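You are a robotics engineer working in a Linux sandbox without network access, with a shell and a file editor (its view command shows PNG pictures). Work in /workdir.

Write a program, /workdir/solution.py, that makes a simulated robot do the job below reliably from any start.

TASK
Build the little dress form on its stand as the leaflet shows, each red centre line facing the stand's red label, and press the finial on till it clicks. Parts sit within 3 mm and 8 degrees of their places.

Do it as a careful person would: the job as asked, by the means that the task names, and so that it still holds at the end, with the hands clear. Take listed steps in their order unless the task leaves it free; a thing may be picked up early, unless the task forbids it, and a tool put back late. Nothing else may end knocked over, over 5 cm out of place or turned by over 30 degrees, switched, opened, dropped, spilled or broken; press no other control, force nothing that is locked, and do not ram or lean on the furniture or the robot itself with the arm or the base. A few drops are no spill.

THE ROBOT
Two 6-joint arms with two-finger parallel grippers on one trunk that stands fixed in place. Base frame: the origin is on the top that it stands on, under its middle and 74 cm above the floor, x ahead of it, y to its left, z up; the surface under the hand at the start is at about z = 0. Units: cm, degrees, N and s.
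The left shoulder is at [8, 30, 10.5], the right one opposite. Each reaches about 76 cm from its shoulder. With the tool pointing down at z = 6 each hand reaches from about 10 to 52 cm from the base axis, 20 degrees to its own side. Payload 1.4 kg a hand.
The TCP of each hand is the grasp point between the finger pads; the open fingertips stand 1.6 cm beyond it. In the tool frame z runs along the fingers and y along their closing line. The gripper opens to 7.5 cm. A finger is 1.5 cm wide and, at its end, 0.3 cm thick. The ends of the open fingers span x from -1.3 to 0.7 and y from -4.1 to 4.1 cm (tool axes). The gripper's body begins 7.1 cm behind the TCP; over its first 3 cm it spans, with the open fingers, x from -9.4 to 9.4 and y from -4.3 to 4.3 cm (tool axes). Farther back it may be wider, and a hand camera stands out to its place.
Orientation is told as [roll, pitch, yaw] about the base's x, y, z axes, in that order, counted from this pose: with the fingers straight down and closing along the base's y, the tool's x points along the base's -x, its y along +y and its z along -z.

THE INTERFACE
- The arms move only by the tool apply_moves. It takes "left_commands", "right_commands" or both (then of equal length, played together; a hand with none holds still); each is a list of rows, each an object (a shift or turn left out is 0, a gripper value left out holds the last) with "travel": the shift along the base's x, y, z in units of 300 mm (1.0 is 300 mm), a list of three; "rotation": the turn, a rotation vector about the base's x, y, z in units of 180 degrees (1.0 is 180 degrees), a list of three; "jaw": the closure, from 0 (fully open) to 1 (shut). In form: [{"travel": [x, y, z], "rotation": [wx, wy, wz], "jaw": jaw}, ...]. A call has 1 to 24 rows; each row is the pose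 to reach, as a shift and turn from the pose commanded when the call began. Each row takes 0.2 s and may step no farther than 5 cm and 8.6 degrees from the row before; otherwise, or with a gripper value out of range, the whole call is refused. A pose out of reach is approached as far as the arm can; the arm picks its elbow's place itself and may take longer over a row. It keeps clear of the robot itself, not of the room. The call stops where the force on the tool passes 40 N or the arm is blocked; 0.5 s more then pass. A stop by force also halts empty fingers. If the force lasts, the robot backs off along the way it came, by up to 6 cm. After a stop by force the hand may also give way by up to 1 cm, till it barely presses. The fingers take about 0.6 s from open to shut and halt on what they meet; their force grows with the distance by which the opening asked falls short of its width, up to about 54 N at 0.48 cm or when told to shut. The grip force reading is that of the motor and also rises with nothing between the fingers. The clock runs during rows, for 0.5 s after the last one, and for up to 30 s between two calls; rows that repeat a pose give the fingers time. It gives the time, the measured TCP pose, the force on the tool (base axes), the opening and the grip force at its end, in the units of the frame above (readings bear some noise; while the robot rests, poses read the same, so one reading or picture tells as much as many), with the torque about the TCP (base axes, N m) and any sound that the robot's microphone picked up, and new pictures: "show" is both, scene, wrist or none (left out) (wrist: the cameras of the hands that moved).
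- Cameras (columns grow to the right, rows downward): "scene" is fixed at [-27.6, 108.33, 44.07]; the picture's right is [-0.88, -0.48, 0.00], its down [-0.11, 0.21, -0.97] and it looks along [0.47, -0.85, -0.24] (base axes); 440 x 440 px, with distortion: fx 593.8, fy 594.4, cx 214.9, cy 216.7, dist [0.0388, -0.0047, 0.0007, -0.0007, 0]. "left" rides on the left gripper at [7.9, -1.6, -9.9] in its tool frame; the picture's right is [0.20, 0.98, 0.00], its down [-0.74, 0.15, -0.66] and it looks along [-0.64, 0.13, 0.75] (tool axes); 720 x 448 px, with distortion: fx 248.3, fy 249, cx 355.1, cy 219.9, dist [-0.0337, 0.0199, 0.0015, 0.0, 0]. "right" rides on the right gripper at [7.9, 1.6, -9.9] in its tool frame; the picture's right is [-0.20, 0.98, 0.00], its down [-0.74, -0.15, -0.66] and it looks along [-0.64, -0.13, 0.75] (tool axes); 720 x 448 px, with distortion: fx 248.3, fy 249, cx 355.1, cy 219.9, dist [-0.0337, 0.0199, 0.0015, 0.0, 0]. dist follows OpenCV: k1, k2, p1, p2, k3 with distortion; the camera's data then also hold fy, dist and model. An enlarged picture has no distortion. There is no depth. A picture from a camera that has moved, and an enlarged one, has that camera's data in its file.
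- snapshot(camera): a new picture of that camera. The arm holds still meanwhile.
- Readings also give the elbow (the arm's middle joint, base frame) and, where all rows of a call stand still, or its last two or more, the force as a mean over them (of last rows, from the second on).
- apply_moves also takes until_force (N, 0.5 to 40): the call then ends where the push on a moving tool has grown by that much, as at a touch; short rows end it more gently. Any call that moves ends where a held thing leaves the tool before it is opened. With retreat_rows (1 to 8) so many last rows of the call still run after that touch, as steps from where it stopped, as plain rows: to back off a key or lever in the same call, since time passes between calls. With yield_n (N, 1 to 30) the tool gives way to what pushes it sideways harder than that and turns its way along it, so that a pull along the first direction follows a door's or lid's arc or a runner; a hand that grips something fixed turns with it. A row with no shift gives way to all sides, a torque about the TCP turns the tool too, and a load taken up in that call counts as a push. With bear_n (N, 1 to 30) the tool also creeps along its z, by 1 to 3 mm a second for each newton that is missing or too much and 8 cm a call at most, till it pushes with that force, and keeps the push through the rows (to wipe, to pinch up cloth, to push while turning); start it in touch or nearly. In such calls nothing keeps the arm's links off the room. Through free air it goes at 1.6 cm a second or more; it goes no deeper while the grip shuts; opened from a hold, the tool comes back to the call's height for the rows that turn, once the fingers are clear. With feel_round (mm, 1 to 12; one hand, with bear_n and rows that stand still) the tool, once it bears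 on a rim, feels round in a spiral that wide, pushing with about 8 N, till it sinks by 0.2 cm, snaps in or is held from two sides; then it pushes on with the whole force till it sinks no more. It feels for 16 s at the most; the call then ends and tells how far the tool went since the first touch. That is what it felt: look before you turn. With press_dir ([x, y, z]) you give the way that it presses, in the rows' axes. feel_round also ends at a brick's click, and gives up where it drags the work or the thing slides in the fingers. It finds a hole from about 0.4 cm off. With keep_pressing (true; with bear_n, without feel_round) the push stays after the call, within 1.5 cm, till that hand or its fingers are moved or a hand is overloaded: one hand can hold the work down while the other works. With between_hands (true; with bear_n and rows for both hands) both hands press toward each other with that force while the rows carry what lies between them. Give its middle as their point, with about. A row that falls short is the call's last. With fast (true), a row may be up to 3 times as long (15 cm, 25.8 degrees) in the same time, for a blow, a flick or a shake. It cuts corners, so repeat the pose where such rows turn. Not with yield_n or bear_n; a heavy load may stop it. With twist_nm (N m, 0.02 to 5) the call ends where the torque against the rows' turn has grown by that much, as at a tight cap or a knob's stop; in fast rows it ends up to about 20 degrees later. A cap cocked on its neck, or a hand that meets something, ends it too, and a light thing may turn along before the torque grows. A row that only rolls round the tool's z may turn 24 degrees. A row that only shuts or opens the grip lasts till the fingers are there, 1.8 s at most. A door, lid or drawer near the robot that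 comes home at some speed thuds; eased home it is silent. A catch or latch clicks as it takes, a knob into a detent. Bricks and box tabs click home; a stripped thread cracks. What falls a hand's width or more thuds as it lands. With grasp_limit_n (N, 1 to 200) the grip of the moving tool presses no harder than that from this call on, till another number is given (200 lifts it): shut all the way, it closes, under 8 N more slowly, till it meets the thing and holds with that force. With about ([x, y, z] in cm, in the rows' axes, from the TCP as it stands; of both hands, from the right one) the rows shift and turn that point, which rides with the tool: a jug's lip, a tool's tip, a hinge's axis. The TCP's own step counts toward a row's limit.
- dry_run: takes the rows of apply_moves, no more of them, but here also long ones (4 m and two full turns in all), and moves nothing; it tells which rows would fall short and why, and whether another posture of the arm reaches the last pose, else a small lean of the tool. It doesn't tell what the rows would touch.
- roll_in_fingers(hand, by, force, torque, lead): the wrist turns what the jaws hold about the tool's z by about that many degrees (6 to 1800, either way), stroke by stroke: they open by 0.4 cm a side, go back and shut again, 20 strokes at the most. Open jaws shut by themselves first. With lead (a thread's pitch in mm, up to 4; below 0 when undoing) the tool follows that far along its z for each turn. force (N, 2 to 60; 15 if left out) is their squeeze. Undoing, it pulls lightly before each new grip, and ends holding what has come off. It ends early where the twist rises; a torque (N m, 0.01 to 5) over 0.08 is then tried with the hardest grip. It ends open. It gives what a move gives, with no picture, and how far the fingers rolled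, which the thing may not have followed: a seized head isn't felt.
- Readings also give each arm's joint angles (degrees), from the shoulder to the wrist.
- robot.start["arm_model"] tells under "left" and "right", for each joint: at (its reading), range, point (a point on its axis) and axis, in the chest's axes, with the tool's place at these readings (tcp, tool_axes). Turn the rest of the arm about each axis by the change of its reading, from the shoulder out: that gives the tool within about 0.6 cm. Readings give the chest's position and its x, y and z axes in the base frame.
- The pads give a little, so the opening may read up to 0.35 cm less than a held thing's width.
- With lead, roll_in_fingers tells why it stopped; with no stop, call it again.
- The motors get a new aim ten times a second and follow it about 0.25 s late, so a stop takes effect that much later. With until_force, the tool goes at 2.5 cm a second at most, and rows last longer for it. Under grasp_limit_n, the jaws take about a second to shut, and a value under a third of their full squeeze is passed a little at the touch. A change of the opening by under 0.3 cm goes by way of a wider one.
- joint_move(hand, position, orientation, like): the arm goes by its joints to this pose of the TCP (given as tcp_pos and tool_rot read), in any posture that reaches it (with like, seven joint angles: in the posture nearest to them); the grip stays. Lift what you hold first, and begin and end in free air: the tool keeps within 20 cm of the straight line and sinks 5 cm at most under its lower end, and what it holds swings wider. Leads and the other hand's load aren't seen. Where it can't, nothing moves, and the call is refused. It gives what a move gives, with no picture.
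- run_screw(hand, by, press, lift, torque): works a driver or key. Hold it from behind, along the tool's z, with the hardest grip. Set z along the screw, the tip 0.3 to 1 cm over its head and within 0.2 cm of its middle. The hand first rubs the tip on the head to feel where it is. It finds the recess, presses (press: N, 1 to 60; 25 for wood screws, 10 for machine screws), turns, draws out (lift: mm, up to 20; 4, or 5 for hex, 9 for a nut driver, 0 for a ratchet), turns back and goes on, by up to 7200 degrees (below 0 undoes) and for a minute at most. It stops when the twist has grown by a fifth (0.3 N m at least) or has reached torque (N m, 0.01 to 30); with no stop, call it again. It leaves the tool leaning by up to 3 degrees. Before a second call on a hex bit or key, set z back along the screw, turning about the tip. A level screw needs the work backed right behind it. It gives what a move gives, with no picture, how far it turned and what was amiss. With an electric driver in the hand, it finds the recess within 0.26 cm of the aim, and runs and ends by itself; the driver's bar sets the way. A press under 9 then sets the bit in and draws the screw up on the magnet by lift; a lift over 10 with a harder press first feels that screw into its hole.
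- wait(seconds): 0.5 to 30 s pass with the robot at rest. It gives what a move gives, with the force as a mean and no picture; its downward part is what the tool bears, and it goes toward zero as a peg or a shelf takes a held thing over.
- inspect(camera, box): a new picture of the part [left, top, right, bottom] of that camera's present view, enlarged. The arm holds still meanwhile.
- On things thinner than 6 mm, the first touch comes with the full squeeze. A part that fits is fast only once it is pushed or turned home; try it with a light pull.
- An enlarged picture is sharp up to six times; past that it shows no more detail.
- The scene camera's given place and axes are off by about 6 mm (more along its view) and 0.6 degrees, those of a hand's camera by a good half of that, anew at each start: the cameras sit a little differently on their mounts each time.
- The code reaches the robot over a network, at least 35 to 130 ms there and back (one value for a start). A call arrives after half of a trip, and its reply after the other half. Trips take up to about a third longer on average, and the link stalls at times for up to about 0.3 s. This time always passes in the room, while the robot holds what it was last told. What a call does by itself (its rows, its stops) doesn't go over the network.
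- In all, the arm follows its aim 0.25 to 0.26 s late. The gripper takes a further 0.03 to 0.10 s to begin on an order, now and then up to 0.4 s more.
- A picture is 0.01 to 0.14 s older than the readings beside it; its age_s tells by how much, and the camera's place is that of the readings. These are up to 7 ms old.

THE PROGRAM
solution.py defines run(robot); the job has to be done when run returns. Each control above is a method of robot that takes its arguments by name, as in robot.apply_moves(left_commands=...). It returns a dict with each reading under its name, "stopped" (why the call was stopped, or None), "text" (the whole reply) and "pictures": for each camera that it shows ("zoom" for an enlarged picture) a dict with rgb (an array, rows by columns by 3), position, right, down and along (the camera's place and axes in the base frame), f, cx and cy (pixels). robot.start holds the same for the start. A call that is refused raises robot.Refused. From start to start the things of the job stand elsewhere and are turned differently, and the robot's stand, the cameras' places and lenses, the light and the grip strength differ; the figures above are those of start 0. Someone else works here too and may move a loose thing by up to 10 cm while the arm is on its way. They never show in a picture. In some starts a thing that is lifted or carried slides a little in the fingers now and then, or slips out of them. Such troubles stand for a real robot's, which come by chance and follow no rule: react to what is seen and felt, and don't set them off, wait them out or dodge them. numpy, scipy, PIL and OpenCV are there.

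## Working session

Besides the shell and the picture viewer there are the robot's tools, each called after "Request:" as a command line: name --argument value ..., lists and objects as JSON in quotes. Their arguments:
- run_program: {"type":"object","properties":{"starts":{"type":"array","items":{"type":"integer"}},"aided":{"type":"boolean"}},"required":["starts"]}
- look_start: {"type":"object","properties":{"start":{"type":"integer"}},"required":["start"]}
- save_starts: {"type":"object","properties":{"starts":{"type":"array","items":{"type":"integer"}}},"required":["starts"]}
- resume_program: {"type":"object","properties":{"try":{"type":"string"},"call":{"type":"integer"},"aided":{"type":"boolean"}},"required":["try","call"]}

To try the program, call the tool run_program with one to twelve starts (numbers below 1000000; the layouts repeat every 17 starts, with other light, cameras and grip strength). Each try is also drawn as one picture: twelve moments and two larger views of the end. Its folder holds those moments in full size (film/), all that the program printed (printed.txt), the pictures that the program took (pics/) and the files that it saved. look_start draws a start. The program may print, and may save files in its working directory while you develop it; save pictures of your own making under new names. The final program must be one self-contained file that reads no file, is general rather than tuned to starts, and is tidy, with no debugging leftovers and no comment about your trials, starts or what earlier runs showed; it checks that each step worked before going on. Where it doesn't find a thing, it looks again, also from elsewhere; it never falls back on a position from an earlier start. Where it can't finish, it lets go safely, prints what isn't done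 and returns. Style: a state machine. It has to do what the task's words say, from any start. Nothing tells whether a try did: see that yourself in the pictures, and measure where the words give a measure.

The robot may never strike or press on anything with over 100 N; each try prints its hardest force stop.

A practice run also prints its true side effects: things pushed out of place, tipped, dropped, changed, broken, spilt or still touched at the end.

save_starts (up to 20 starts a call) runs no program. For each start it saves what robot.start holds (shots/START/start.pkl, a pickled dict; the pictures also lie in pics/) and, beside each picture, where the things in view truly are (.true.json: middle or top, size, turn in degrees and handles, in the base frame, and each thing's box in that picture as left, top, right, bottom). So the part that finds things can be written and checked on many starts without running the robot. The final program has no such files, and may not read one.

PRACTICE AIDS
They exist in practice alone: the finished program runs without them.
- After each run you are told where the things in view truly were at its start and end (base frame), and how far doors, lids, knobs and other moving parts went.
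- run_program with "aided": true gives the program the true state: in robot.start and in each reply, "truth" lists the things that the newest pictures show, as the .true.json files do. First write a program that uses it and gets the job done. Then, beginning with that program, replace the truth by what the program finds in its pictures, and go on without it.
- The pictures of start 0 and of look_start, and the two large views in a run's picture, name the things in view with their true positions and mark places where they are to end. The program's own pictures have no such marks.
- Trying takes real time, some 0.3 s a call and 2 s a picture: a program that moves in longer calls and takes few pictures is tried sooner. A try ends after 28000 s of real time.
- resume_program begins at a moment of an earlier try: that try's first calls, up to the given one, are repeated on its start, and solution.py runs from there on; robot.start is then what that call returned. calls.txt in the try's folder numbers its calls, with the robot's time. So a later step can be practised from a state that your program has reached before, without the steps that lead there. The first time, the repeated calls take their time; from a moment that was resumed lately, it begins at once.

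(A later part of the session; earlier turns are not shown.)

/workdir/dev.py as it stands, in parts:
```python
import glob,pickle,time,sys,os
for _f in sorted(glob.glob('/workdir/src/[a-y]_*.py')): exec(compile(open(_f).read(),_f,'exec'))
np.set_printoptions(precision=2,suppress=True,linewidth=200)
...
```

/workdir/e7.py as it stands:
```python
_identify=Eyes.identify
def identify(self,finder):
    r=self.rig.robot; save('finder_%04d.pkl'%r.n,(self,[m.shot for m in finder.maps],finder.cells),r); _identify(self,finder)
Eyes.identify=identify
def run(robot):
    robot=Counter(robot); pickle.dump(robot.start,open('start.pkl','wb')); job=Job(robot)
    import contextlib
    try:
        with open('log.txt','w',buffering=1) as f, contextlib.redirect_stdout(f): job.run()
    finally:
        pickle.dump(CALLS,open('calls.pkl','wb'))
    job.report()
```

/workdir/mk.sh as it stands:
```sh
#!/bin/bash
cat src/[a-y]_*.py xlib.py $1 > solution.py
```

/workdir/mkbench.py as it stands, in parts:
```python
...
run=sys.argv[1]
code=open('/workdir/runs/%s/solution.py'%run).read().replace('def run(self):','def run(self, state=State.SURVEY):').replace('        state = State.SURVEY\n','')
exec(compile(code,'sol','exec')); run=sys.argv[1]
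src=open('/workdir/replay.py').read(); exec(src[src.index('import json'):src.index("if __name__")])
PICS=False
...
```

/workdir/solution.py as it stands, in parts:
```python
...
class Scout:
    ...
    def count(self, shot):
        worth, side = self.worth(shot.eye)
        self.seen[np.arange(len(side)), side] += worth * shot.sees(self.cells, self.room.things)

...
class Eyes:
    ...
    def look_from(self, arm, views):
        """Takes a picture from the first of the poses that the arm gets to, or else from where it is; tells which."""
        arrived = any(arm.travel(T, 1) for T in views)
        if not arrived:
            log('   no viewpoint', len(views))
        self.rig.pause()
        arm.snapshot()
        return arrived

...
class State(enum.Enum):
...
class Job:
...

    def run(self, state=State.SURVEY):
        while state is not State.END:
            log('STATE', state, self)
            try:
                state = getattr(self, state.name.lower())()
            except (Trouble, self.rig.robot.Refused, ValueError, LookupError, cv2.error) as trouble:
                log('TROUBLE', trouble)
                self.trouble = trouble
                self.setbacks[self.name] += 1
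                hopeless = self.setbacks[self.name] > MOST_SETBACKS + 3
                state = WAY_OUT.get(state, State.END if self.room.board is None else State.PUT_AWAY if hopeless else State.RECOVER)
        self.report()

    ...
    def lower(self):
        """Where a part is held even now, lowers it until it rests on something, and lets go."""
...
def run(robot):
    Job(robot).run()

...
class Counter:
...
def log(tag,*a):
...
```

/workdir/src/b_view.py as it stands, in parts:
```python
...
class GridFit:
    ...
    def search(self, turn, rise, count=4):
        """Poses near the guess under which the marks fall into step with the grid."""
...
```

```bash
cd /workdir; cat > final.py <<'E'
"""Builds the clean solution.py from src and lists names that are never used."""
import ast, glob, re, sys, collections
text = ''.join(open(f).read() for f in sorted(glob.glob('/workdir/src/[a-y]_*.py')))
text = text.replace("        if not arrived:\n            log('   no viewpoint', len(views))\n", '')
text = re.sub(r'^ *log\(.*\n', '', text, flags=re.M)
old = "    def run(self, state=State.SURVEY):\n"
assert old in text
text = text.replace(old, "    def run(self):\n        state = State.SURVEY\n")
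assert not re.search(r'(?<![.\w])log\(', text)
tree = ast.parse(text)
loads = collections.Counter(n.id if isinstance(n, ast.Name) else n.attr for n in ast.walk(tree)
                            if isinstance(n, (ast.Name, ast.Attribute)) and isinstance(n.ctx, ast.Load))
states = {s.lower() for s in re.findall(r'    (\w+) = enum.auto', text)}
for n in ast.walk(tree):
    names = []
    if isinstance(n, (ast.FunctionDef, ast.ClassDef)): names = [n.name]
    elif isinstance(n, ast.Name) and isinstance(n.ctx, ast.Store): names = [n.id]
    elif isinstance(n, ast.Attribute) and isinstance(n.ctx, ast.Store): names = [n.attr]
    elif isinstance(n, (ast.Import, ast.ImportFrom)): names = [(a.asname or a.name).split('.')[0] for a in n.names]
    for name in names:
        if not loads[name] and not name.startswith('_') and name not in states and name != 'run': print('unused', name, n.lineno)
    if isinstance(n, ast.FunctionDef):
        used = {m.id for m in ast.walk(n) if isinstance(m, ast.Name) and isinstance(m.ctx, ast.Load)}
        made = {m.id for m in ast.walk(n) if isinstance(m, ast.Name) and isinstance(m.ctx, ast.Store)} | {a.arg for a in n.args.args}
        for name in made - used - {'self', '_'}: print('unused local', name, 'in', n.name, n.lineno)
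print('lines', text.count('\n'), 'longest', max(map(len, text.split('\n'))), 'over 130:', sum(len(l) > 130 for l in text.split('\n')))
open(sys.argv[1] if len(sys.argv) > 1 else '/workdir/solution.py', 'w').write(text)
E
python final.py /tmp/clean.py; cat src/a_geom.py src/b_view.py
```

```text
lines 2644 longest 138 over 130: 11
"""Builds the little dress form on its stand.

Lengths are in cm and angles in degrees unless a name says otherwise; a pose is a 4 x 4 matrix.
The readings of the arms are some degrees off, so every hand camera is located on the grid of the
project board, the arms are calibrated from that, and parts are measured by fitting their outlines.
"""
import collections
import copy
import enum
import functools
import itertools

import cv2
import numpy as np
from scipy import ndimage
from scipy.sparse.csgraph import dijkstra
from scipy.spatial import ConvexHull
from scipy.spatial.distance import cdist
from scipy.spatial.transform import Rotation

# ---------------------------------------------------------------- poses

EX, EY, EZ = np.eye(3)
HANDS = ('left', 'right')
SIDE = {'left': 1, 'right': -1}
OTHER = {'left': 'right', 'right': 'left'}
FINGERS_DOWN = np.diag([-1.0, 1.0, -1.0])


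def spin(w):
    """Rotation matrix of a rotation vector in radians."""
    return cv2.Rodrigues(np.asarray(w, float))[0]


def spin_vector(R):
    return Rotation.from_matrix(R).as_rotvec()


def rx(a):
    return spin(np.radians(a) * EX)


def ry(a):
    return spin(np.radians(a) * EY)


def rz(a):
    return spin(np.radians(a) * EZ)


def pose(p=(0, 0, 0), R=None):
    T = np.eye(4)
    T[:3, 3] = p
    if R is not None:
        T[:3, :3] = R
    return T


def inverse(T):
    return pose(-T[:3, :3].T @ T[:3, 3], T[:3, :3].T)


def carry(T, points):
    return np.asarray(points, float) @ T[:3, :3].T + T[:3, 3]


def shifted(T, d):
    return pose(T[:3, 3] + d, T[:3, :3])


def lifted(T, height):
    raised = T.copy()
    raised[..., 2, 3] += height
    return raised


def nudged(T, d):
    """The pose turned about its own origin by d[:3] (radians) and shifted by d[3:], in base axes."""
    return pose(T[:3, 3] + d[3:], spin(d[:3]) @ T[:3, :3])


def difference(A, B):
    """The nudge that takes pose B to pose A."""
    return np.r_[spin_vector(A[:3, :3] @ B[:3, :3].T), A[:3, 3] - B[:3, 3]]


def apart(A, B):
    """Distance and angle between two poses."""
    d = difference(A, B)
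    return np.linalg.norm(d[3:]), np.degrees(np.linalg.norm(d[:3]))


def unit(v):
    return v / np.maximum(np.linalg.norm(v, axis=-1, keepdims=True), 1e-12)


def wrap(a):
    return (a + 180) % 360 - 180


def yaw_of(T):
    return np.degrees(np.arctan2(T[1, 0] - T[0, 1], T[0, 0] + T[1, 1]))


def lean_of(T):
    return np.degrees(np.arccos(np.clip(T[2, 2], -1, 1)))


def aim(heading, tilt):
    """Tool axes: closing line level, fingers swung from straight down towards the heading."""
    return rz(heading) @ ry(-tilt) @ FINGERS_DOWN


def turn_between(a, b):
    axis = np.cross(a, b)
    return spin(unit(axis) * np.arctan2(np.linalg.norm(axis), a @ b))


# ---------------------------------------------------------------- the arms' kinematics

JOINT_LOW = np.array([-148.0, -88, 2, -88, 2, -118])
JOINT_HIGH = np.array([173.0, 118, 175, 88, 178, 118])
UPPER_ARM, FOREARM, FOREARM_KINK, WRIST, HAND, HAND_OFFSET = 26.4, 25.22, 13.76, 7.54, 16.48, 4.4
TURRET = np.array([6.0, 30.0, 10.5])


def forward(hand, q):
    """The tool's pose, and the places of shoulder, elbow, wrist, knuckle and wrist motor."""
    side = SIDE[hand]
    R = rz(-side * q[0])
    fore, tip = np.radians([q[1] + q[2] - FOREARM_KINK, q[1]])
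    shoulder = TURRET * [1, side, 1] + 2 * R[:, 0]
    elbow = shoulder + UPPER_ARM * R @ [np.sin(tip), 0, np.cos(tip)]
    wrist = elbow + FOREARM * R @ [np.sin(fore), 0, np.cos(fore)]
    R = R @ ry(q[1] + q[2] + q[3] - 180)
    knuckle = wrist - WRIST * R[:, 2]
    joints = np.array([shoulder, elbow, wrist, knuckle, knuckle + 5 * R[:, 0]])
    R = R @ rx(side * (q[4] - 90)) @ rz(side * q[5])
    return pose(knuckle - R @ [HAND_OFFSET, 0, HAND], R @ FINGERS_DOWN), joints


def joints_for(hand, T, stretch=0.96):
    """Joint angles for one tool pose or a stack of them; NaN where the arm is too short."""
    side = SIDE[hand]
    W = T[..., :3, 3] - HAND_OFFSET * T[..., :3, 0] - HAND * T[..., :3, 2] - TURRET * [1, side, 1]
    turn = np.arctan2(W[..., 1], W[..., 0])
    c, s = np.cos(turn)[..., None], np.sin(turn)[..., None]
    M = T[..., :3, :3] * np.diag(FINGERS_DOWN)
    out, across, up = c * M[..., 0, :] + s * M[..., 1, :], c * M[..., 1, :] - s * M[..., 0, :], M[..., 2, :]
    pitch = np.arctan2(out[..., 2], up[..., 2])
    r = np.hypot(W[..., 0], W[..., 1]) - 2 + WRIST * np.sin(pitch)
    z = W[..., 2] + WRIST * np.cos(pitch)
    cosine = (r * r + z * z - UPPER_ARM ** 2 - FOREARM ** 2) / (2 * UPPER_ARM * FOREARM)
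    bend = np.arccos(np.where(np.abs(cosine) < stretch, np.clip(cosine, -1, 1), np.nan))
    lift = np.arctan2(r, z) - np.arctan2(FOREARM * np.sin(bend), UPPER_ARM + FOREARM * np.cos(bend))
    q = np.stack([-side * turn, lift, bend, pitch - lift - bend, -side * np.arcsin(np.clip(across[..., 2], -1, 1)),
                  side * np.arctan2(across[..., 0], across[..., 1])], -1)
    return np.degrees(q) + [0, 0, FOREARM_KINK, 180 - FOREARM_KINK, 90, 0]


def joint_room(q):
    """Degrees left to the nearest joint stop."""
    return np.nan_to_num(np.minimum(q - JOINT_LOW, JOINT_HIGH - q).min(-1), nan=-99.0)


class ArmModel:
    """Maps motor readings to the true poses of camera and fingers; learns from located pictures."""
    SPREAD = np.r_[[2.5] * 6, [0.4] * 4, [2.0, 2.0, 0.5], [1.0, 1.0, 2.0], [0.35] * 3, [0.8, 0.8, 1.5]]
    REST = np.array([0.0, 10, 80, 65])
    NOISE = np.r_[np.radians([0.1] * 3), [0.045] * 3]

    def __init__(self, hand, mount):
        self.hand = hand
        self.mount = mount
        self.eye = mount
        self.foot = TURRET * [1, SIDE[hand], 0]
        self.errors = np.zeros(len(self.SPREAD))
        self.covariance = np.diag(self.SPREAD ** 2)
        self.sightings = []

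    def camera(self, q, errors=None):
        e = self.errors if errors is None else errors
        bent = q + e[:6]
        bent[1:5] += e[6:10] * np.radians(q[1:5] - np.r_[self.REST[1:], 90])
        T = forward(self.hand, bent)[0] @ pose(e[16:19], spin(np.radians(e[19:22]))) @ self.mount
        return pose(self.foot + e[10:13], spin(np.radians(e[13:16]))) @ shifted(T, -self.foot)

    def tool(self, q):
        return self.camera(q) @ inverse(self.eye)

    def joints(self, T):
        """Motor angles that truly bring the fingers to T."""
        read = T
        for _ in range(3):
            q = joints_for(self.hand, read)
            if np.isnan(q).any():
                return q
            read = read @ inverse(self.tool(q)) @ T
        return joints_for(self.hand, read)

    def slopes(self, q):
        T = self.camera(q)
        return np.array([difference(self.camera(q, self.errors + step), T)
                         for step in np.eye(len(self.errors)) * 1e-3]).T / 1e-3

    def doubt(self, q):
        """Covariance of the predicted camera pose."""
        J = self.slopes(q)
        return J @ self.covariance @ J.T + np.diag(self.NOISE ** 2)

    def learn(self, q, T, covariance):
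        weight = np.linalg.inv(covariance + np.diag(self.NOISE ** 2))
        self.sightings.append([q, T, weight, self.slopes(q)])
        early = len(self.sightings) < 8
        for _ in range(2 if early else 1):
            H = np.diag(self.SPREAD ** -2.0)
            g = -H @ self.errors
            for sighting in self.sightings:
                if early:
                    sighting[3] = self.slopes(sighting[0])
                at, seen, W, J = sighting
                r = difference(seen, self.camera(at))
                W = W if early else W / max(1, r @ W @ r / 15)
                H += J.T @ W @ J
                g += J.T @ W @ r
            self.covariance = np.linalg.inv(H)
            self.errors = self.errors + self.covariance @ g

    def rebase(self, T):
        """Takes what was learnt over into a frame that differs a little by T."""
        self.errors[10:13] = carry(T, self.foot + self.errors[10:13]) - self.foot
        self.errors[15] += yaw_of(T)
        for sighting in self.sightings:
            sighting[1] = T @ sighting[1]


# ---------------------------------------------------------------- pictures and the board's grid

BOARD_TOP = 0.6
BOARD_HALF = np.array([19.0, 34.0])
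GRID = 2.0


class Lens:
    """One picture with its projection and its camera's colour cast."""

    def __init__(self, picture, cast=0.0):
        self.rgb, self.cast = picture['rgb'], cast
        self.f = np.array([picture['f'], picture.get('fy', picture['f'])])
        self.centre = np.array([picture['cx'], picture['cy']])
        self.distortion = picture.get('dist')
        self.size = np.array(self.rgb.shape[1::-1])
        self.blurred = {}

    def pixels(self, C):
        xy = C[..., :2] / np.maximum(C[..., 2:], 1e-3)
        if self.distortion is not None:
            k1, k2, p1, p2, k3 = self.distortion
            x, y = xy[..., 0], xy[..., 1]
            r2 = np.minimum(x * x + y * y, 3.5)
            g = 1 + r2 * (k1 + r2 * (k2 + r2 * k3))
            xy = xy * g[..., None] + np.stack([2 * p1 * x * y + p2 * (r2 + 2 * np.minimum(x * x, 4)),
                                               p1 * (r2 + 2 * np.minimum(y * y, 4)) + 2 * p2 * x * y], -1)
        return xy * self.f + self.centre

    def rays(self, uv):
        C = np.c_[(uv - self.centre) / self.f, np.ones(len(uv))]
        if self.distortion is not None:
            for _ in range(7):
                C[:, :2] += 0.85 * (uv - self.pixels(C)) / self.f
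        return C

    def shows(self, uv, border=2):
        return ((uv >= border) & (uv <= self.size - 1 - border)).all(-1)

    def tones(self, sigma):
        """The smoothed logarithm of the true colours."""
        if sigma not in self.blurred:
            if len(self.blurred) > 2:
                self.blurred.clear()
            self.blurred[sigma] = np.log(cv2.GaussianBlur(self.rgb.astype('f4'), (0, 0), sigma) + 12) - self.cast
        return self.blurred[sigma]


def stated_pose(picture):
    u, _, v = np.linalg.svd(np.c_[picture['right'], picture['down'], picture['along']])
    return pose(picture['position'], u @ v)


def sample(image, uv):
    flat = uv.reshape(-1, 1, 2).astype('f4')
    pieces = [cv2.remap(image, flat[i:i + 30000], None, cv2.INTER_LINEAR, borderMode=cv2.BORDER_REPLICATE)
              for i in range(0, len(flat), 30000)]
    return np.concatenate(pieces or [np.zeros(0)]).reshape(uv.shape[:-1] + image.shape[2:])


def blue_in(lens):
    """Where the picture is as blue as the board, as ones and zeros."""
    tones = lens.tones(1.0)
    return (tones[..., 2] - tones[..., 0] > 0.18).astype('u1')


def crest_points(lens, strength, angle, where):
    """Rays through the crest of a response, and normals of the planes that hold its lines."""
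    y, x = np.nonzero(where)
    uv = np.c_[x, y].astype(float)
    n = np.c_[np.cos(angle[y, x]), np.sin(angle[y, x])]
    middle, before, after = strength[y, x], sample(strength, uv - n), sample(strength, uv + n)
    crest = (middle >= before) & (middle > after)
    offset = np.clip(0.5 * (before - after) / np.minimum(before + after - 2 * middle, -1e-9), -0.6, 0.6)
    uv, n = (uv + n * offset[:, None])[crest], n[crest]
    C = lens.rays(uv)
    return C, unit(np.cross(C, lens.rays(uv + n[:, ::-1] * [-1, 1])))


def board_marks(lens):
    """Points on the grid's lines and on the border of the blue."""
    blue = cv2.erode(blue_in(lens), np.ones((7, 7), 'u1'))
    inside = blue > 0
    if inside.sum() < 500:
        return None
    rgb = lens.rgb.astype('f4')
    grey = cv2.GaussianBlur(np.log(rgb[..., 0] + rgb[..., 1] + 10), (0, 0), 1.0)
    xx, yy, xy = (cv2.Sobel(grey, cv2.CV_32F, *order) / 4 for order in ((2, 0), (0, 2), (1, 1)))
    spread = np.hypot((xx - yy) / 2, xy)
    ridge = spread - (xx + yy) / 2
    weight = np.maximum(ridge, 0) * inside
    a, b, m = (cv2.GaussianBlur(part * weight, (0, 0), 2.5) for part in ((yy - xx) / 2, -xy, spread))
    least = max(0.004, 3 * np.median(np.abs(xx + yy)[inside]))
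    lines = crest_points(lens, ridge, np.arctan2(b, a) / 2, inside & (ridge > least) & (np.hypot(a, b) > 0.6 * m))
    red = cv2.GaussianBlur(rgb[..., 0], (0, 0), 0.9)
    gx, gy = cv2.Sobel(red, cv2.CV_32F, 1, 0) / 8, cv2.Sobel(red, cv2.CV_32F, 0, 1) / 8
    angle = np.arctan2(cv2.GaussianBlur(2 * gx * gy, (0, 0), 2), cv2.GaussianBlur(gx * gx - gy * gy, (0, 0), 2)) / 2
    steep = np.hypot(gx, gy)
    border = (cv2.dilate(blue, np.ones((11, 11), 'u1')) > 0) & ~inside & (steep > 5)
    return lines, crest_points(lens, steep, angle, border)


def ground_points(C, T, z=BOARD_TOP):
    D = C @ T[:3, :3].T
    return T[:3, 3] + D * ((z - T[2, 3]) / np.minimum(D[:, 2], -1e-3))[:, None]


class GridFit:
    """Locates a camera on the board's grid; poses here are in the board's own frame."""
    CORNER = GRID - BOARD_HALF

    def __init__(self, lens, marks, guess, slack):
        (C, N), self.border = marks
        keep = (np.abs(ground_points(C, guess)[:, :2]) < BOARD_HALF + slack).all(1)
        along = np.abs(N @ guess[:3, :3].T)[:, :2]
        keep &= along.min(1) < 0.25
        self.C, self.axis = C[keep], along[keep].argmax(1)
        self.rows = np.arange(len(self.C))
        self.f = lens.f[0]
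        self.guess = guess

    def misses(self, T):
        """Pixels from each mark to the nearest grid line, and their slopes."""
        corner = self.CORNER[self.axis]
        line = corner + GRID * np.round((ground_points(self.C, T)[self.rows, self.axis] - corner) / GRID)
        to_line = np.zeros((len(line), 3))
        to_line[self.rows, self.axis] = line - T[self.axis, 3]
        to_line[:, 2] = BOARD_TOP - T[2, 3]
        direction = np.eye(3)[1 - self.axis]
        M, D = np.cross(to_line, direction), self.C @ T[:3, :3].T
        scale = self.f / np.maximum(np.linalg.norm((M @ T[:3, :3])[:, :2], axis=1), 1e-6)
        return (M * D).sum(1) * scale, np.c_[np.cross(D, M), np.cross(D, direction)] * scale[:, None]

    def refine(self, T, widths=(2.5, 2, 1.5, 1, 1, 0.7, 0.5, 0.5, 0.5)):
        for width in widths:
            e, J = self.misses(T)
            w = 1 / (1 + (e / width) ** 2) ** 2
            H = (J.T * w) @ J + np.diag([10, 10, 10, 0.1, 0.1, 0.1])
            T = nudged(T, -np.linalg.solve(H, (J.T * w) @ e))
        return T, np.linalg.inv(H), np.mean(np.abs(e) < 0.6)

    def search(self, turn, rise, count=4):
        """Poses near the guess under which the marks fall into step with the grid."""
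        thin = slice(None, None, max(1, len(self.C) // 500))
        C, axis = self.C[thin], self.axis[thin]
        heights = self.guess[2, 3] - BOARD_TOP + np.arange(-rise, rise + 0.01, 0.2)
        angles = np.radians(np.arange(-turn, turn + 0.01, 1.0))
        found = []
        for w in itertools.product(angles, repeat=3):
            if np.linalg.norm(w) > np.radians(turn) + 1e-6:
                continue
            R = spin(w) @ self.guess[:3, :3]
            D = C @ R.T
            slope = (D[np.arange(len(D)), axis] / np.maximum(-D[:, 2], 0.01)).astype('f4')
            phase = (2 * np.pi / GRID * heights).astype('f4')[:, None] * slope
            groups = np.c_[axis == 0, axis == 1].astype('f4')
            sums = np.cos(phase) @ groups + 1j * (np.sin(phase) @ groups)
            best = np.abs(sums).sum(1).argmax()
            xy = self.CORNER - np.angle(sums[best]) * GRID / (2 * np.pi)
            found.append((np.abs(sums[best]).sum(), pose([*xy, heights[best] + BOARD_TOP], R)))
        return [T for _, T in sorted(found, key=lambda item: -item[0])[:count]]

    def pick_square(self, T, doubt):
        """Settles by how many squares the pose is off, from the board's border and the guess; None if unsure."""
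        T = shifted(T, np.r_[GRID * np.round((self.guess[:2, 3] - T[:2, 3]) / GRID), 0])
        rays, normals = self.border
        edge, marks = ground_points(rays, T), ground_points(self.C, T)[np.abs(self.misses(T)[0]) < 0.6]
        steps = GRID * np.arange(-5, 6)
        for a in (0, 1):
            on_line = edge[np.abs(normals @ T[1 - a, :3]) < 0.06, a]
            votes = [(np.abs(np.abs(on_line + s) - BOARD_HALF[a]) < 0.7).sum()
                     - (np.abs(marks[:, a] + s) > BOARD_HALF[a] - GRID + 0.3).sum()
                     - 6 * (T[a, 3] + s - self.guess[a, 3]) ** 2 / doubt[3 + a, 3 + a] for s in steps]
            if max(votes) - sorted(votes)[-2] < 25:
                return None
            T[a, 3] += steps[np.argmax(votes)]
        return T


def locate_on_board(lens, guess, doubt, board):
    """The camera's true pose and its covariance, or None where the grid doesn't show well enough."""
    marks = board_marks(lens)
    if marks is None:
        return None
    axes = np.kron(np.eye(2), board[:3, :3])
    doubt = axes.T @ doubt @ axes
    turn = np.degrees(np.sqrt(np.diag(doubt)[:3].max()))
    grid = GridFit(lens, marks, inverse(board) @ guess, 1 + 2 * turn)
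    if len(grid.C) < 200 or min((grid.axis == 0).sum(), (grid.axis == 1).sum()) < 40:
        return None
    T, covariance, share = grid.refine(grid.guess)
    if share < 0.8:
        starts = grid.search(int(np.clip(np.ceil(2.5 * turn), 2, 10)), np.clip(2 * turn, 0.6, 2.4))
        T, covariance, share = max((grid.refine(start) for start in starts), key=lambda fit: fit[2])
    T = grid.pick_square(T, doubt) if share >= 0.8 else None
    if T is None:
        return None
    covariance = covariance * 0.6
    off = difference(T, grid.guess)
    if off @ np.linalg.solve(doubt + covariance, off) > 400:
        return None
    return board @ T, axes @ covariance @ axes.T
```

```bash
cd /workdir; cat src/c_shape.py src/e_fit.py src/i_scout.py
```

```text
# ---------------------------------------------------------------- shapes

CLOTH, WOOD, METAL, DARK, RED, BLACK, SHINY = range(7)
STEP = 0.12


def along_line(a, b):
    n = max(1, int(round(np.linalg.norm(np.subtract(b, a)) / STEP)))
    return np.array(a, float) + np.outer((np.arange(n) + 0.5) / n, np.subtract(b, a))


class Creases:
    """Sharp edges: points, tangents and the normals of the two faces that meet there."""

    def __init__(self, points, tangents, first, second, paint):
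        self.points, self.paint = points, paint
        self.tangents, self.first, self.second = (np.broadcast_to(v, points.shape) for v in (tangents, first, second))

    def outline(self, eye):
        ray = unit(self.points - eye)
        a, b = -(self.first * ray).sum(1), -(self.second * ray).sum(1)
        seen = np.maximum(a, b) > 0.06
        N = unit(np.cross(self.tangents[seen], ray[seen]))
        N *= np.where((N * (self.first + self.second)[seen]).sum(1) < 0, -1, 1)[:, None]
        return self.points[seen], N, np.minimum(a, b)[seen] < 0.06


def joined(creases):
    return Creases(*(np.concatenate([getattr(c, name) for c in creases])
                     for name in ('points', 'tangents', 'first', 'second')), creases[0].paint)


class Block:
    """A convex solid."""

    def __init__(self, corners, paint, drawn=None):
        corners = np.array(corners, float)
        hull = ConvexHull(corners)
        self.planes = np.unique(hull.equations.round(5), axis=0)
        self.paint = paint
        creases, skin = [], [corners]
        for i, j in ((i, j) for i, near in enumerate(hull.neighbors) for j in near if i < j):
            a, b = corners[np.intersect1d(hull.simplices[i], hull.simplices[j])]
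            points = along_line(a, b)
            skin.append(points[1::3])
            if hull.equations[i, :3] @ hull.equations[j, :3] < 0.9:
                points = points[drawn(points)] if drawn else points
                creases.append(Creases(points, unit(b - a), hull.equations[i, :3], hull.equations[j, :3], paint))
        self.edges = [joined(creases)]
        self.skin = np.concatenate(skin)

    def hides(self, P, eye):
        height = P @ self.planes[:, :3].T + self.planes[:, 3] + 0.02
        rate = (eye - P) @ self.planes[:, :3].T
        t = -height / np.where(np.abs(rate) < 1e-9, 1e-9, rate)
        return np.where(rate < 0, t, 0).max(1).clip(0) < np.where(rate >= 0, t, 1).min(1).clip(None, 1)

    def gap(self, P):
        return (P @ self.planes[:, :3].T + self.planes[:, 3]).max(1)


def box(half_x, half_y, low, high, paint, x=0.0, y=0.0):
    return Block(list(itertools.product((x - half_x, x + half_x), (y - half_y, y + half_y), (low, high))), paint)


def opening(half_x, half_y, z, facing, paint, x=0.0):
    """The rim of a rectangular hole in a level face."""
    corners = np.array([[x - half_x, -half_y, z], [x + half_x, -half_y, z], [x + half_x, half_y, z], [x - half_x, half_y, z]])
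    return joined([Creases(along_line(a, b), unit(b - a), facing * EZ, facing * EZ, paint)
                   for a, b in zip(corners, np.roll(corners, -1, 0))])


def oval(a, front, back, angles, power=2.0):
    c, s = np.cos(angles), np.sin(angles)
    return np.sign(c) * np.abs(c) ** (2 / power) * a, np.abs(s) ** (2 / power) * np.where(s < 0, -front, back)


def ring(row, facing, paint, power=2.0, wall=True):
    """The edge of a level oval face or hole, given like a row of a loft."""
    z, a, front, back, x = row
    fine = np.c_[(*oval(a, front, back, np.linspace(0, 2 * np.pi, 721), power), np.zeros(721))] + [x, 0, z]
    length = np.r_[0, np.cumsum(np.linalg.norm(np.diff(fine, axis=0), axis=1))]
    marks = np.linspace(0, length[-1], max(16, int(length[-1] / STEP)), endpoint=False)
    points = np.stack([np.interp(marks, length, column) for column in fine.T], 1)
    tangents = unit(np.roll(points, -1, 0) - np.roll(points, 1, 0))
    return Creases(points, tangents, facing * EZ, np.cross(tangents, EZ) if wall else facing * EZ, paint)


def bore(radius, z, facing, paint):
    return ring((z, radius, radius, radius, 0), facing, paint, wall=False)


class Loft:
    """A solid through level ovals: rows of height, half width, depth to the front and to the back, and shift in x."""

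    def __init__(self, rows, paint, power=2.0, rims=(True, True)):
        rows = np.array([list(row) + [0] * (5 - len(row)) for row in rows], float)
        self.rows, self.paint, self.power = rows, paint, power
        length = np.r_[0, np.cumsum(np.linalg.norm(np.diff(rows[:, :2], axis=0), axis=1))]
        count = max(4, int(length[-1] / STEP))
        z = np.interp((np.arange(count) + 0.5) / count * length[-1], length, rows[:, 0])
        self.mesh = self.girth(z[:, None], int(np.clip(rows[:, 1:4].max() * 24, 32, 96)))[:, :-1]
        self.normals = unit(np.cross(np.roll(self.mesh, -1, 1) - np.roll(self.mesh, 1, 1), np.gradient(self.mesh, axis=0)))
        self.offsets = (self.mesh * self.normals).sum(-1)
        ends = [ring(rows[0], -1, paint, power), ring(rows[-1], 1, paint, power)]
        self.edges = [self] + [end for end, drawn in zip(ends, rims) if drawn]
        self.skin = np.concatenate([self.mesh[2::4, ::4].reshape(-1, 3)] + [end.points[::3] for end in ends])
        self.low, self.high = self.skin.min(0) - 0.05, self.skin.max(0) + 0.05

    def level(self, z):
        return [np.interp(z, self.rows[:, 0], column) for column in self.rows.T[1:]]

    def girth(self, z, count=48):
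        a, front, back, x = self.level(z)
        u, v = oval(a, front, back, np.linspace(0, 2 * np.pi, count + 1), self.power)
        return np.stack([u + x, v, z + 0 * u], -1)

    def front_line(self):
        z = np.linspace(0.08, self.rows[-1, 0] - 0.08, 14)
        return np.c_[0 * z, 0.015 - self.level(z)[1], z]

    def outline(self, eye):
        facing = self.normals @ eye - self.offsets
        points, normals = [], []
        for axis in (0, 1):
            beyond = np.roll(facing, -1, axis)
            crossed = facing * beyond < 0
            if axis == 0:
                crossed[-1] = False
            t = (facing[crossed] / (facing - beyond)[crossed])[:, None]
            points.append(self.mesh[crossed] * (1 - t) + np.roll(self.mesh, -1, axis)[crossed] * t)
            normals.append(self.normals[crossed] * (1 - t) + np.roll(self.normals, -1, axis)[crossed] * t)
        points = np.concatenate(points)
        return points, unit(np.concatenate(normals)), np.ones(len(points), bool)

    def gap(self, P):
        z = P[..., 2]
        a, front, back, x = self.level(z)
        u, v, b = np.abs(P[..., 0] - x), np.abs(P[..., 1]), np.where(P[..., 1] < 0, front, back)
        level = ((u / a) ** self.power + (v / b) ** self.power) ** (1 / self.power) + 1e-6
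        aside = np.maximum(np.hypot(u, v) * (1 - 1 / level), (level - 1) * np.minimum(a, b))
        return np.maximum(aside, np.maximum(self.rows[0, 0] - z, z - self.rows[-1, 0]))

    def hides(self, P, eye):
        D = eye - P
        D = np.where(np.abs(D) < 1e-9, 1e-9, D)
        a, b = (self.low - P) / D, (self.high - P) / D
        enter, leave = np.minimum(a, b).max(1).clip(0), np.maximum(a, b).min(1).clip(None, 1)
        hidden = enter < leave
        t = enter[hidden, None] + (leave - enter)[hidden, None] * np.linspace(0.01, 0.99, 18) ** 1.4
        hidden[hidden] = (self.gap(P[hidden, None] + t[..., None] * D[hidden, None]) < -0.03).any(1)
        return hidden


class Wires:
    """Round rods along polylines, or with three half sizes for a radius, tapes."""

    def __init__(self, lines, radius, paint):
        pieces = [(a, b) for line in lines for a, b in zip(np.array(line, float), np.array(line, float)[1:])]
        points = [along_line(a, b)[::2] for a, b in pieces]
        self.tangents = np.concatenate([np.tile(unit(b - a), (len(p), 1)) for (a, b), p in zip(pieces, points)])
        self.points, self.radius, self.paint = np.concatenate(points), np.array(radius), paint

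    def outline(self, eye):
        N = unit(np.cross(self.tangents, self.points - eye))
        N, points = np.r_[N, -N], np.r_[self.points, self.points]
        return points + self.radius * (np.sign(N) if self.radius.ndim else N), N, np.ones(len(N), bool)


class CentreLine(Wires):
    """The red line down the front of a section, which stands out as a ridge."""
    CORNERS = 0.095 * np.array([EX, -EX, -EY])

    def __init__(self, body):
        super().__init__([body.front_line()], 0.0, RED)

    def outline(self, eye):
        points, normals, rim = super().outline(eye)
        return points + self.CORNERS[(normals @ self.CORNERS.T).argmax(1)], normals, rim


class Shape:
    """Solids that hide and collide, and further lines that only show."""

    def __init__(self, solids, lines=(), bulk=None):
        self.solids = list(solids)
        self.edges = [edge for solid in solids for edge in solid.edges] + list(lines)
        self.bulk = list(bulk or solids)
        self.skin = np.concatenate([solid.skin for solid in self.bulk])
        self.middle = (self.skin.min(0) + self.skin.max(0)) / 2
        self.radius = np.linalg.norm(self.skin - self.middle, axis=1).max()

    def hides(self, P, eye):
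        hidden = np.zeros(len(P), bool)
        ray = unit(P - eye)
        near = np.linalg.norm(np.cross(self.middle - eye, ray), axis=1) < self.radius
        for solid in self.solids if near.any() else ():
            hidden[near] |= solid.hides(P[near], eye)
        return hidden

    def outline(self, eye):
        """Visible edge points, their normals across the line of sight, paint, and whether the shape ends there."""
        parts = [(*edge.outline(eye), edge.paint) for edge in self.edges]
        P, N, rim = (np.concatenate([part[i] for part in parts]) for i in range(3))
        paint = np.concatenate([np.full(len(part[0]), part[3]) for part in parts])
        seen = ~self.hides(P, eye)
        return P[seen], N[seen], paint[seen], rim[seen]

    def gap(self, P):
        return np.min([solid.gap(P) for solid in self.bulk], 0)


# ---------------------------------------------------------------- fitting outlines to pictures

def spread(turn, shift):
    """Covariance of a pose from standard deviations in degrees and cm."""
    return np.diag(np.r_[np.radians(np.broadcast_to(turn, 3)), np.broadcast_to(shift, 3)] ** 2)


class Thing:
    """A shape at a pose that is known to within a covariance."""

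    def __init__(self, kind, shape, at, doubt=None):
        self.kind, self.shape, self.pose, self.doubt = kind, shape, at, doubt

    @property
    def middle(self):
        return carry(self.pose, self.shape.middle)

    def moved(self, at, doubt=None):
        return Thing(self.kind, self.shape, at, doubt)

    def hides(self, P, eye):
        back = inverse(self.pose)
        return self.shape.hides(carry(back, P), carry(back, eye))

    def gap(self, P):
        return self.shape.gap(carry(inverse(self.pose), P))


class Balls:
    """Spheres that stand for the robot's links and mast."""

    def __init__(self, balls):
        self.centres, self.radii = balls[:, :3], balls[:, 3] - 1.0

    def hides(self, P, eye):
        length = np.linalg.norm(P - eye, axis=1)[:, None]
        along = (P - eye) @ (self.centres - eye).T / length
        aside = ((self.centres - eye) ** 2).sum(1) - along ** 2
        return ((along > 0) & (along < length) & (aside < self.radii ** 2)).any(1)


class Shot:
    """A picture, the pose of its camera, and what of the robot stood in the way: its own hand and other screens."""

    def __init__(self, lens, at, doubt, hand=None, screens=()):
        self.lens, self.pose, self.doubt = lens, at, doubt
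        self.hand, self.screens = hand, list(screens)
        self.motors, self.located = None, False

    @property
    def eye(self):
        return self.pose[:3, 3]

    def project(self, P):
        C = (P - self.eye) @ self.pose[:3, :3]
        return np.where(C[..., 2:] > 1.0, self.lens.pixels(C), -1e4)

    def sees(self, P, others=()):
        seen = self.lens.shows(self.project(P), 4)
        for screen in [*([self.hand.moved(self.pose @ self.hand.pose)] if self.hand else []), *self.screens, *others]:
            if seen.any():
                seen[seen] = ~screen.hides(P[seen], self.eye)
        return seen

    def outline(self, thing, others=()):
        P, N, paint, rim = thing.shape.outline(carry(inverse(thing.pose), self.eye))
        P, N = carry(thing.pose, P), N @ thing.pose[:3, :3].T
        seen = self.sees(P, [other for other in others if other is not thing])
        return P[seen], N[seen], paint[seen], rim[seen]


class Trace:
    """The edges that a picture shows near the outline of one thing."""

    def __init__(self, shot, thing, outline, reach):
        self.shot, self.thing = shot, thing
        self.P, self.N, self.paint, self.rim = outline
        uv = shot.project(self.P)
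        across = (shot.project(self.P + 0.01 * self.N) - uv) / 0.01
        scale = np.linalg.norm(across, axis=1)
        across /= scale[:, None]
        step = 1 if reach * np.median(scale) < 18 else 2 if reach * np.median(scale) < 40 else 4
        half = int(np.clip(reach * np.median(scale) / step, 2, 20)) + 3
        line = uv[:, None] + (np.arange(-half, half + 1) * step)[:, None] * across[:, None]
        aside = (across[:, ::-1] * [-1, 1])[:, None] * 1.5 * step
        before, middle, after = (sample(shot.lens.tones(0.8 * step), line + k * aside) for k in (-1, 0, 1))
        strength = self.strength((before + middle + after) / 3, np.abs(after - before).mean(-1) / 3)
        left, peak, right = strength[:, :-2], strength[:, 1:-1], strength[:, 2:]
        best = np.argsort(-np.where((peak >= left) & (peak > right), peak, -1), axis=1)[:, :3]
        left, peak, right = (np.take_along_axis(a, best, 1) for a in (left, peak, right))
        nudge = np.clip(0.5 * (left - right) / np.minimum(left + right - 2 * peak, -1e-6), -0.5, 0.5)
        self.pixel = step / scale
        self.offsets = (best + nudge - (half - 3)) * self.pixel[:, None]
        self.weights = np.where((peak >= left) & (peak > right), peak.clip(0) ** 2 / (peak ** 2 + 0.03 ** 2), 0)
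        self.weights *= 0.6 + 0.4 * peak.clip(1e-6) / peak[:, :1].clip(1e-6)

    def strength(self, profile, lengthwise):
        """How much each step of a profile looks like the edge of that paint."""
        slope = (profile[:, 3:-1] - profile[:, 1:-3]) / 2
        light = slope.mean(-1)
        general = np.sqrt(light ** 2 + (slope[..., 0] - slope[..., 2]) ** 2 + 2 * (slope[..., 0] - slope[..., 1]) ** 2)
        warmth = profile[:, :-4, 0] - profile[:, :-4, 2]
        warm = (self.rim & (self.paint <= WOOD))[:, None]
        general *= np.where(warm, np.clip((warmth - 0.08) / 0.12, 0, 1), 1)
        paint = self.paint[:, None]
        strength = np.select([paint == RED, paint == BLACK, paint == SHINY],
                             [1.5 * (slope[..., 1] - slope[..., 0]), light * self.rim[:, None],
                              np.where(light < 0, 1, 0.25) * general], general)
        return strength - 0.7 * lengthwise[:, 2:-2]

    def slopes(self, about):
        return np.c_[np.cross(self.P - about.pose[:3, 3], self.N), self.N]

    def pull(self, moved, width):
        """Where the edges draw each point, and how surely."""
        width = np.maximum(width, 0.8 * self.pixel)[:, None]
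        w = self.weights / (1 + ((self.offsets - moved[:, None]) / width) ** 2) ** 3
        total = w.sum(1)
        return (w * self.offsets).sum(1) / (total + 1e-9), total / (total + 0.15) / (0.04 ** 2 + self.pixel ** 2)

    def support(self):
        """For each point, how clearly an edge lies right there."""
        return (self.weights * (np.abs(self.offsets) < np.maximum(0.05, 1.1 * self.pixel)[:, None])).max(1)


def trace_all(things, shots, others, reach):
    outlines = ((shot, thing, shot.outline(thing, [*things, *others])) for shot in shots for thing in things)
    return [Trace(*item, reach) for item in outlines if len(item[2][0]) >= 8]


def fit(things, shots, others=(), reaches=(0.5, 0.2, 0.1), cameras=True):
    """Moves things, and within their doubt the cameras, until the outlines lie on the pictures' edges."""
    nodes = list(things) + (list(shots) if cameras else [])
    slot = {id(node): slice(6 * i, 6 * i + 6) for i, node in enumerate(nodes)}
    starts = [node.pose for node in nodes]
    prior = np.zeros((6 * len(nodes),) * 2)
    for node in nodes:
        prior[slot[id(node)], slot[id(node)]] = np.linalg.inv(node.doubt)
    H, traces = prior, []
    for reach in reaches:
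        traces = trace_all(things, shots, others, reach)
        if not traces:
            break
        blocks = []
        for trace in traces:
            J = np.zeros((len(trace.P), len(prior)))
            J[:, slot[id(trace.thing)]] = trace.slopes(trace.thing)
            if cameras:
                J[:, slot[id(trace.shot)]] = -trace.slopes(trace.shot)
            blocks.append(J)
        J = np.concatenate(blocks)
        back = prior @ np.concatenate([difference(start, node.pose) for start, node in zip(starts, nodes)])
        step = np.zeros(len(prior))
        for width in reach * np.array([1.2, 1, 0.8, 0.65, 0.5, 0.4, 0.3, 0.3]):
            goal, weight = map(np.concatenate, zip(*(trace.pull(block @ step, width) for trace, block in zip(traces, blocks))))
            H = (J.T * weight) @ J + prior
            step = np.linalg.solve(H, (J.T * weight) @ goal + back)
        for node in nodes:
            node.pose = nudged(node.pose, step[slot[id(node)]])
    covariance = np.linalg.inv(H)
    for thing in things:
        thing.doubt = covariance[slot[id(thing)], slot[id(thing)]]


def support(thing, shots, others=()):
    """The share of the thing's outline that the pictures bear out, and a score in which marks count more than cloth."""
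    traces = trace_all([thing], shots, others, 0.1)
    values = np.concatenate([[], *(trace.support() for trace in traces)])
    paint = np.concatenate([[], *(trace.paint for trace in traces)])
    return values.sum() / max(40, len(values)), (values - 0.45) @ np.where(paint == CLOTH, 0.3, 1)

# ---------------------------------------------------------------- looking round

def lookout(hand, turn):
    return pose([28, SIDE[hand] * 25, 21], aim(SIDE[hand] * (turn - 50), 28))


def find_board(shots):
    """A rough pose of the board, from where the pictures show blue; None if there is too little."""
    x, y = np.mgrid[-10:80, -75:76]
    cells = np.c_[x.ravel(), y.ravel(), np.full(x.size, BOARD_TOP)]
    votes = np.zeros(len(cells), 'f4')
    for shot in shots:
        seen = shot.sees(cells) & (np.linalg.norm(cells - shot.eye, axis=1) < 60)
        votes[seen] += np.where(sample(blue_in(shot.lens), shot.project(cells[seen])), 1, -1)
    around = np.stack(np.mgrid[-44:45, -44:45], -1)
    best = (400, None)
    for yaw in range(-44, 45, 2):
        outside = (np.abs(around @ rz(yaw)[:2, :2]) - BOARD_HALF).max(-1)
        kernel = np.clip(-outside, -1, 1) * (outside < 4)
        score = cv2.filter2D(np.sign(votes).reshape(x.shape), -1, kernel, borderType=cv2.BORDER_CONSTANT)
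        if score.max() > best[0]:
            best = (score.max(), pose(cells[score.argmax()] * [1, 1, 0], rz(yaw)))
    return best[1]


class Scout:
    """Takes pictures of a region of the table, each from where it adds most to those there are."""

    def __init__(self, planner, centre, radius, shots=()):
        self.planner, self.room, self.shots = planner, planner.room, list(shots)
        self.cells = self.room.table_cells(centre, radius, min(4.0, radius / 6)) + EZ
        self.seen = np.zeros((len(self.cells), 6))
        self.tried = {hand: [] for hand in HANDS}
        for shot in self.shots:
            self.count(shot)

    def worth(self, eye):
        """How well a camera there would show each cell, and from which side."""
        rays = eye - self.cells
        distance = np.linalg.norm(rays, axis=-1)
        side = (np.arctan2(rays[..., 1], rays[..., 0]) * 3 / np.pi % 6).astype(int) % 6
        return np.minimum(33 / distance, 1) ** 3 * np.clip(3 * rays[..., 2] / distance - 1, 0, 1), side

    def count(self, shot):
        worth, side = self.worth(shot.eye)
        self.seen[np.arange(len(side)), side] += worth * shot.sees(self.cells, self.room.things)

    def gain(self, eye, seen):
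        worth, side = self.worth(eye)
        need = np.exp(-0.7 * self.seen.sum(1, keepdims=True) - self.seen)
        return (worth * seen * need[np.arange(len(need)), side]).mean(-1)

    def options(self, arm):
        """Tool poses, the most promising first."""
        places = itertools.product(range(2, 43, 8), SIDE[arm.hand] * np.arange(-4, 53, 8), (17, 23))
        turns = [aim(heading, tilt) for heading in range(-180, 180, 20) for tilt in (5, 20, 35)]
        poses = np.array([pose(place, turn) for place in places for turn in turns])
        most_strain, margin = (1.2, TRAVEL_MARGIN + 1) if len(arm.model.sightings) > 3 else (0.4, 3.9)
        poses = poses[strain(arm, poses) < most_strain]
        cameras = poses @ arm.model.eye
        C = (self.cells - cameras[:, None, :3, 3]) @ cameras[:, :3, :3]
        slope = C[..., :2] / np.maximum(C[..., 2:], 0.01)
        free = (np.abs(slope) < [1.35, 0.85]).all(-1) & ((slope[..., 1] < -0.05) | (np.abs(slope[..., 0]) > 0.85))
        gains = self.gain(cameras[:, None, :3, 3], free)
        other, found = arm.other.posture(arm.other.tool), []
        for i in np.argsort(-gains)[:300]:
            if sum(gain > 0.9 * gains[i] for gain, _ in found) >= 4:
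                break
            if (all(sum(apart(poses[i], T)) > 12 for T in self.tried[arm.hand])
                    and self.planner.is_clear(arm, poses[i], arm.gap, margin, other, above=OVER_PARTS + 2)):
                shot = arm.shot_of(arm.anchor.lens, cameras[i], None)
                shot.screens[1] = Balls(np.r_[MAST, other.balls, arm.posture(poses[i]).balls[:2]])
                found.append((self.gain(shot.eye, shot.sees(self.cells, self.room.things)), i))
        return [poses[i] for _, i in sorted(found, reverse=True)[:4]]

    def look(self, arm):
        """One more picture, from where the arm can show most; None if it gets nowhere."""
        for T in self.options(arm):
            self.tried[arm.hand].append(T)
            if arm.travel(T, 1):
                self.planner.rig.pause()
                self.shots.append(arm.snapshot())
                self.count(self.shots[-1])
                return self.shots[-1]
        return None
```

```bash
cd /workdir; cp -r src src_bak10; ./mk.sh e7.py; python -c "import ast;ast.parse(open('solution.py').read())"; pgrep -fa "python t"
```

```text
(no output)
```

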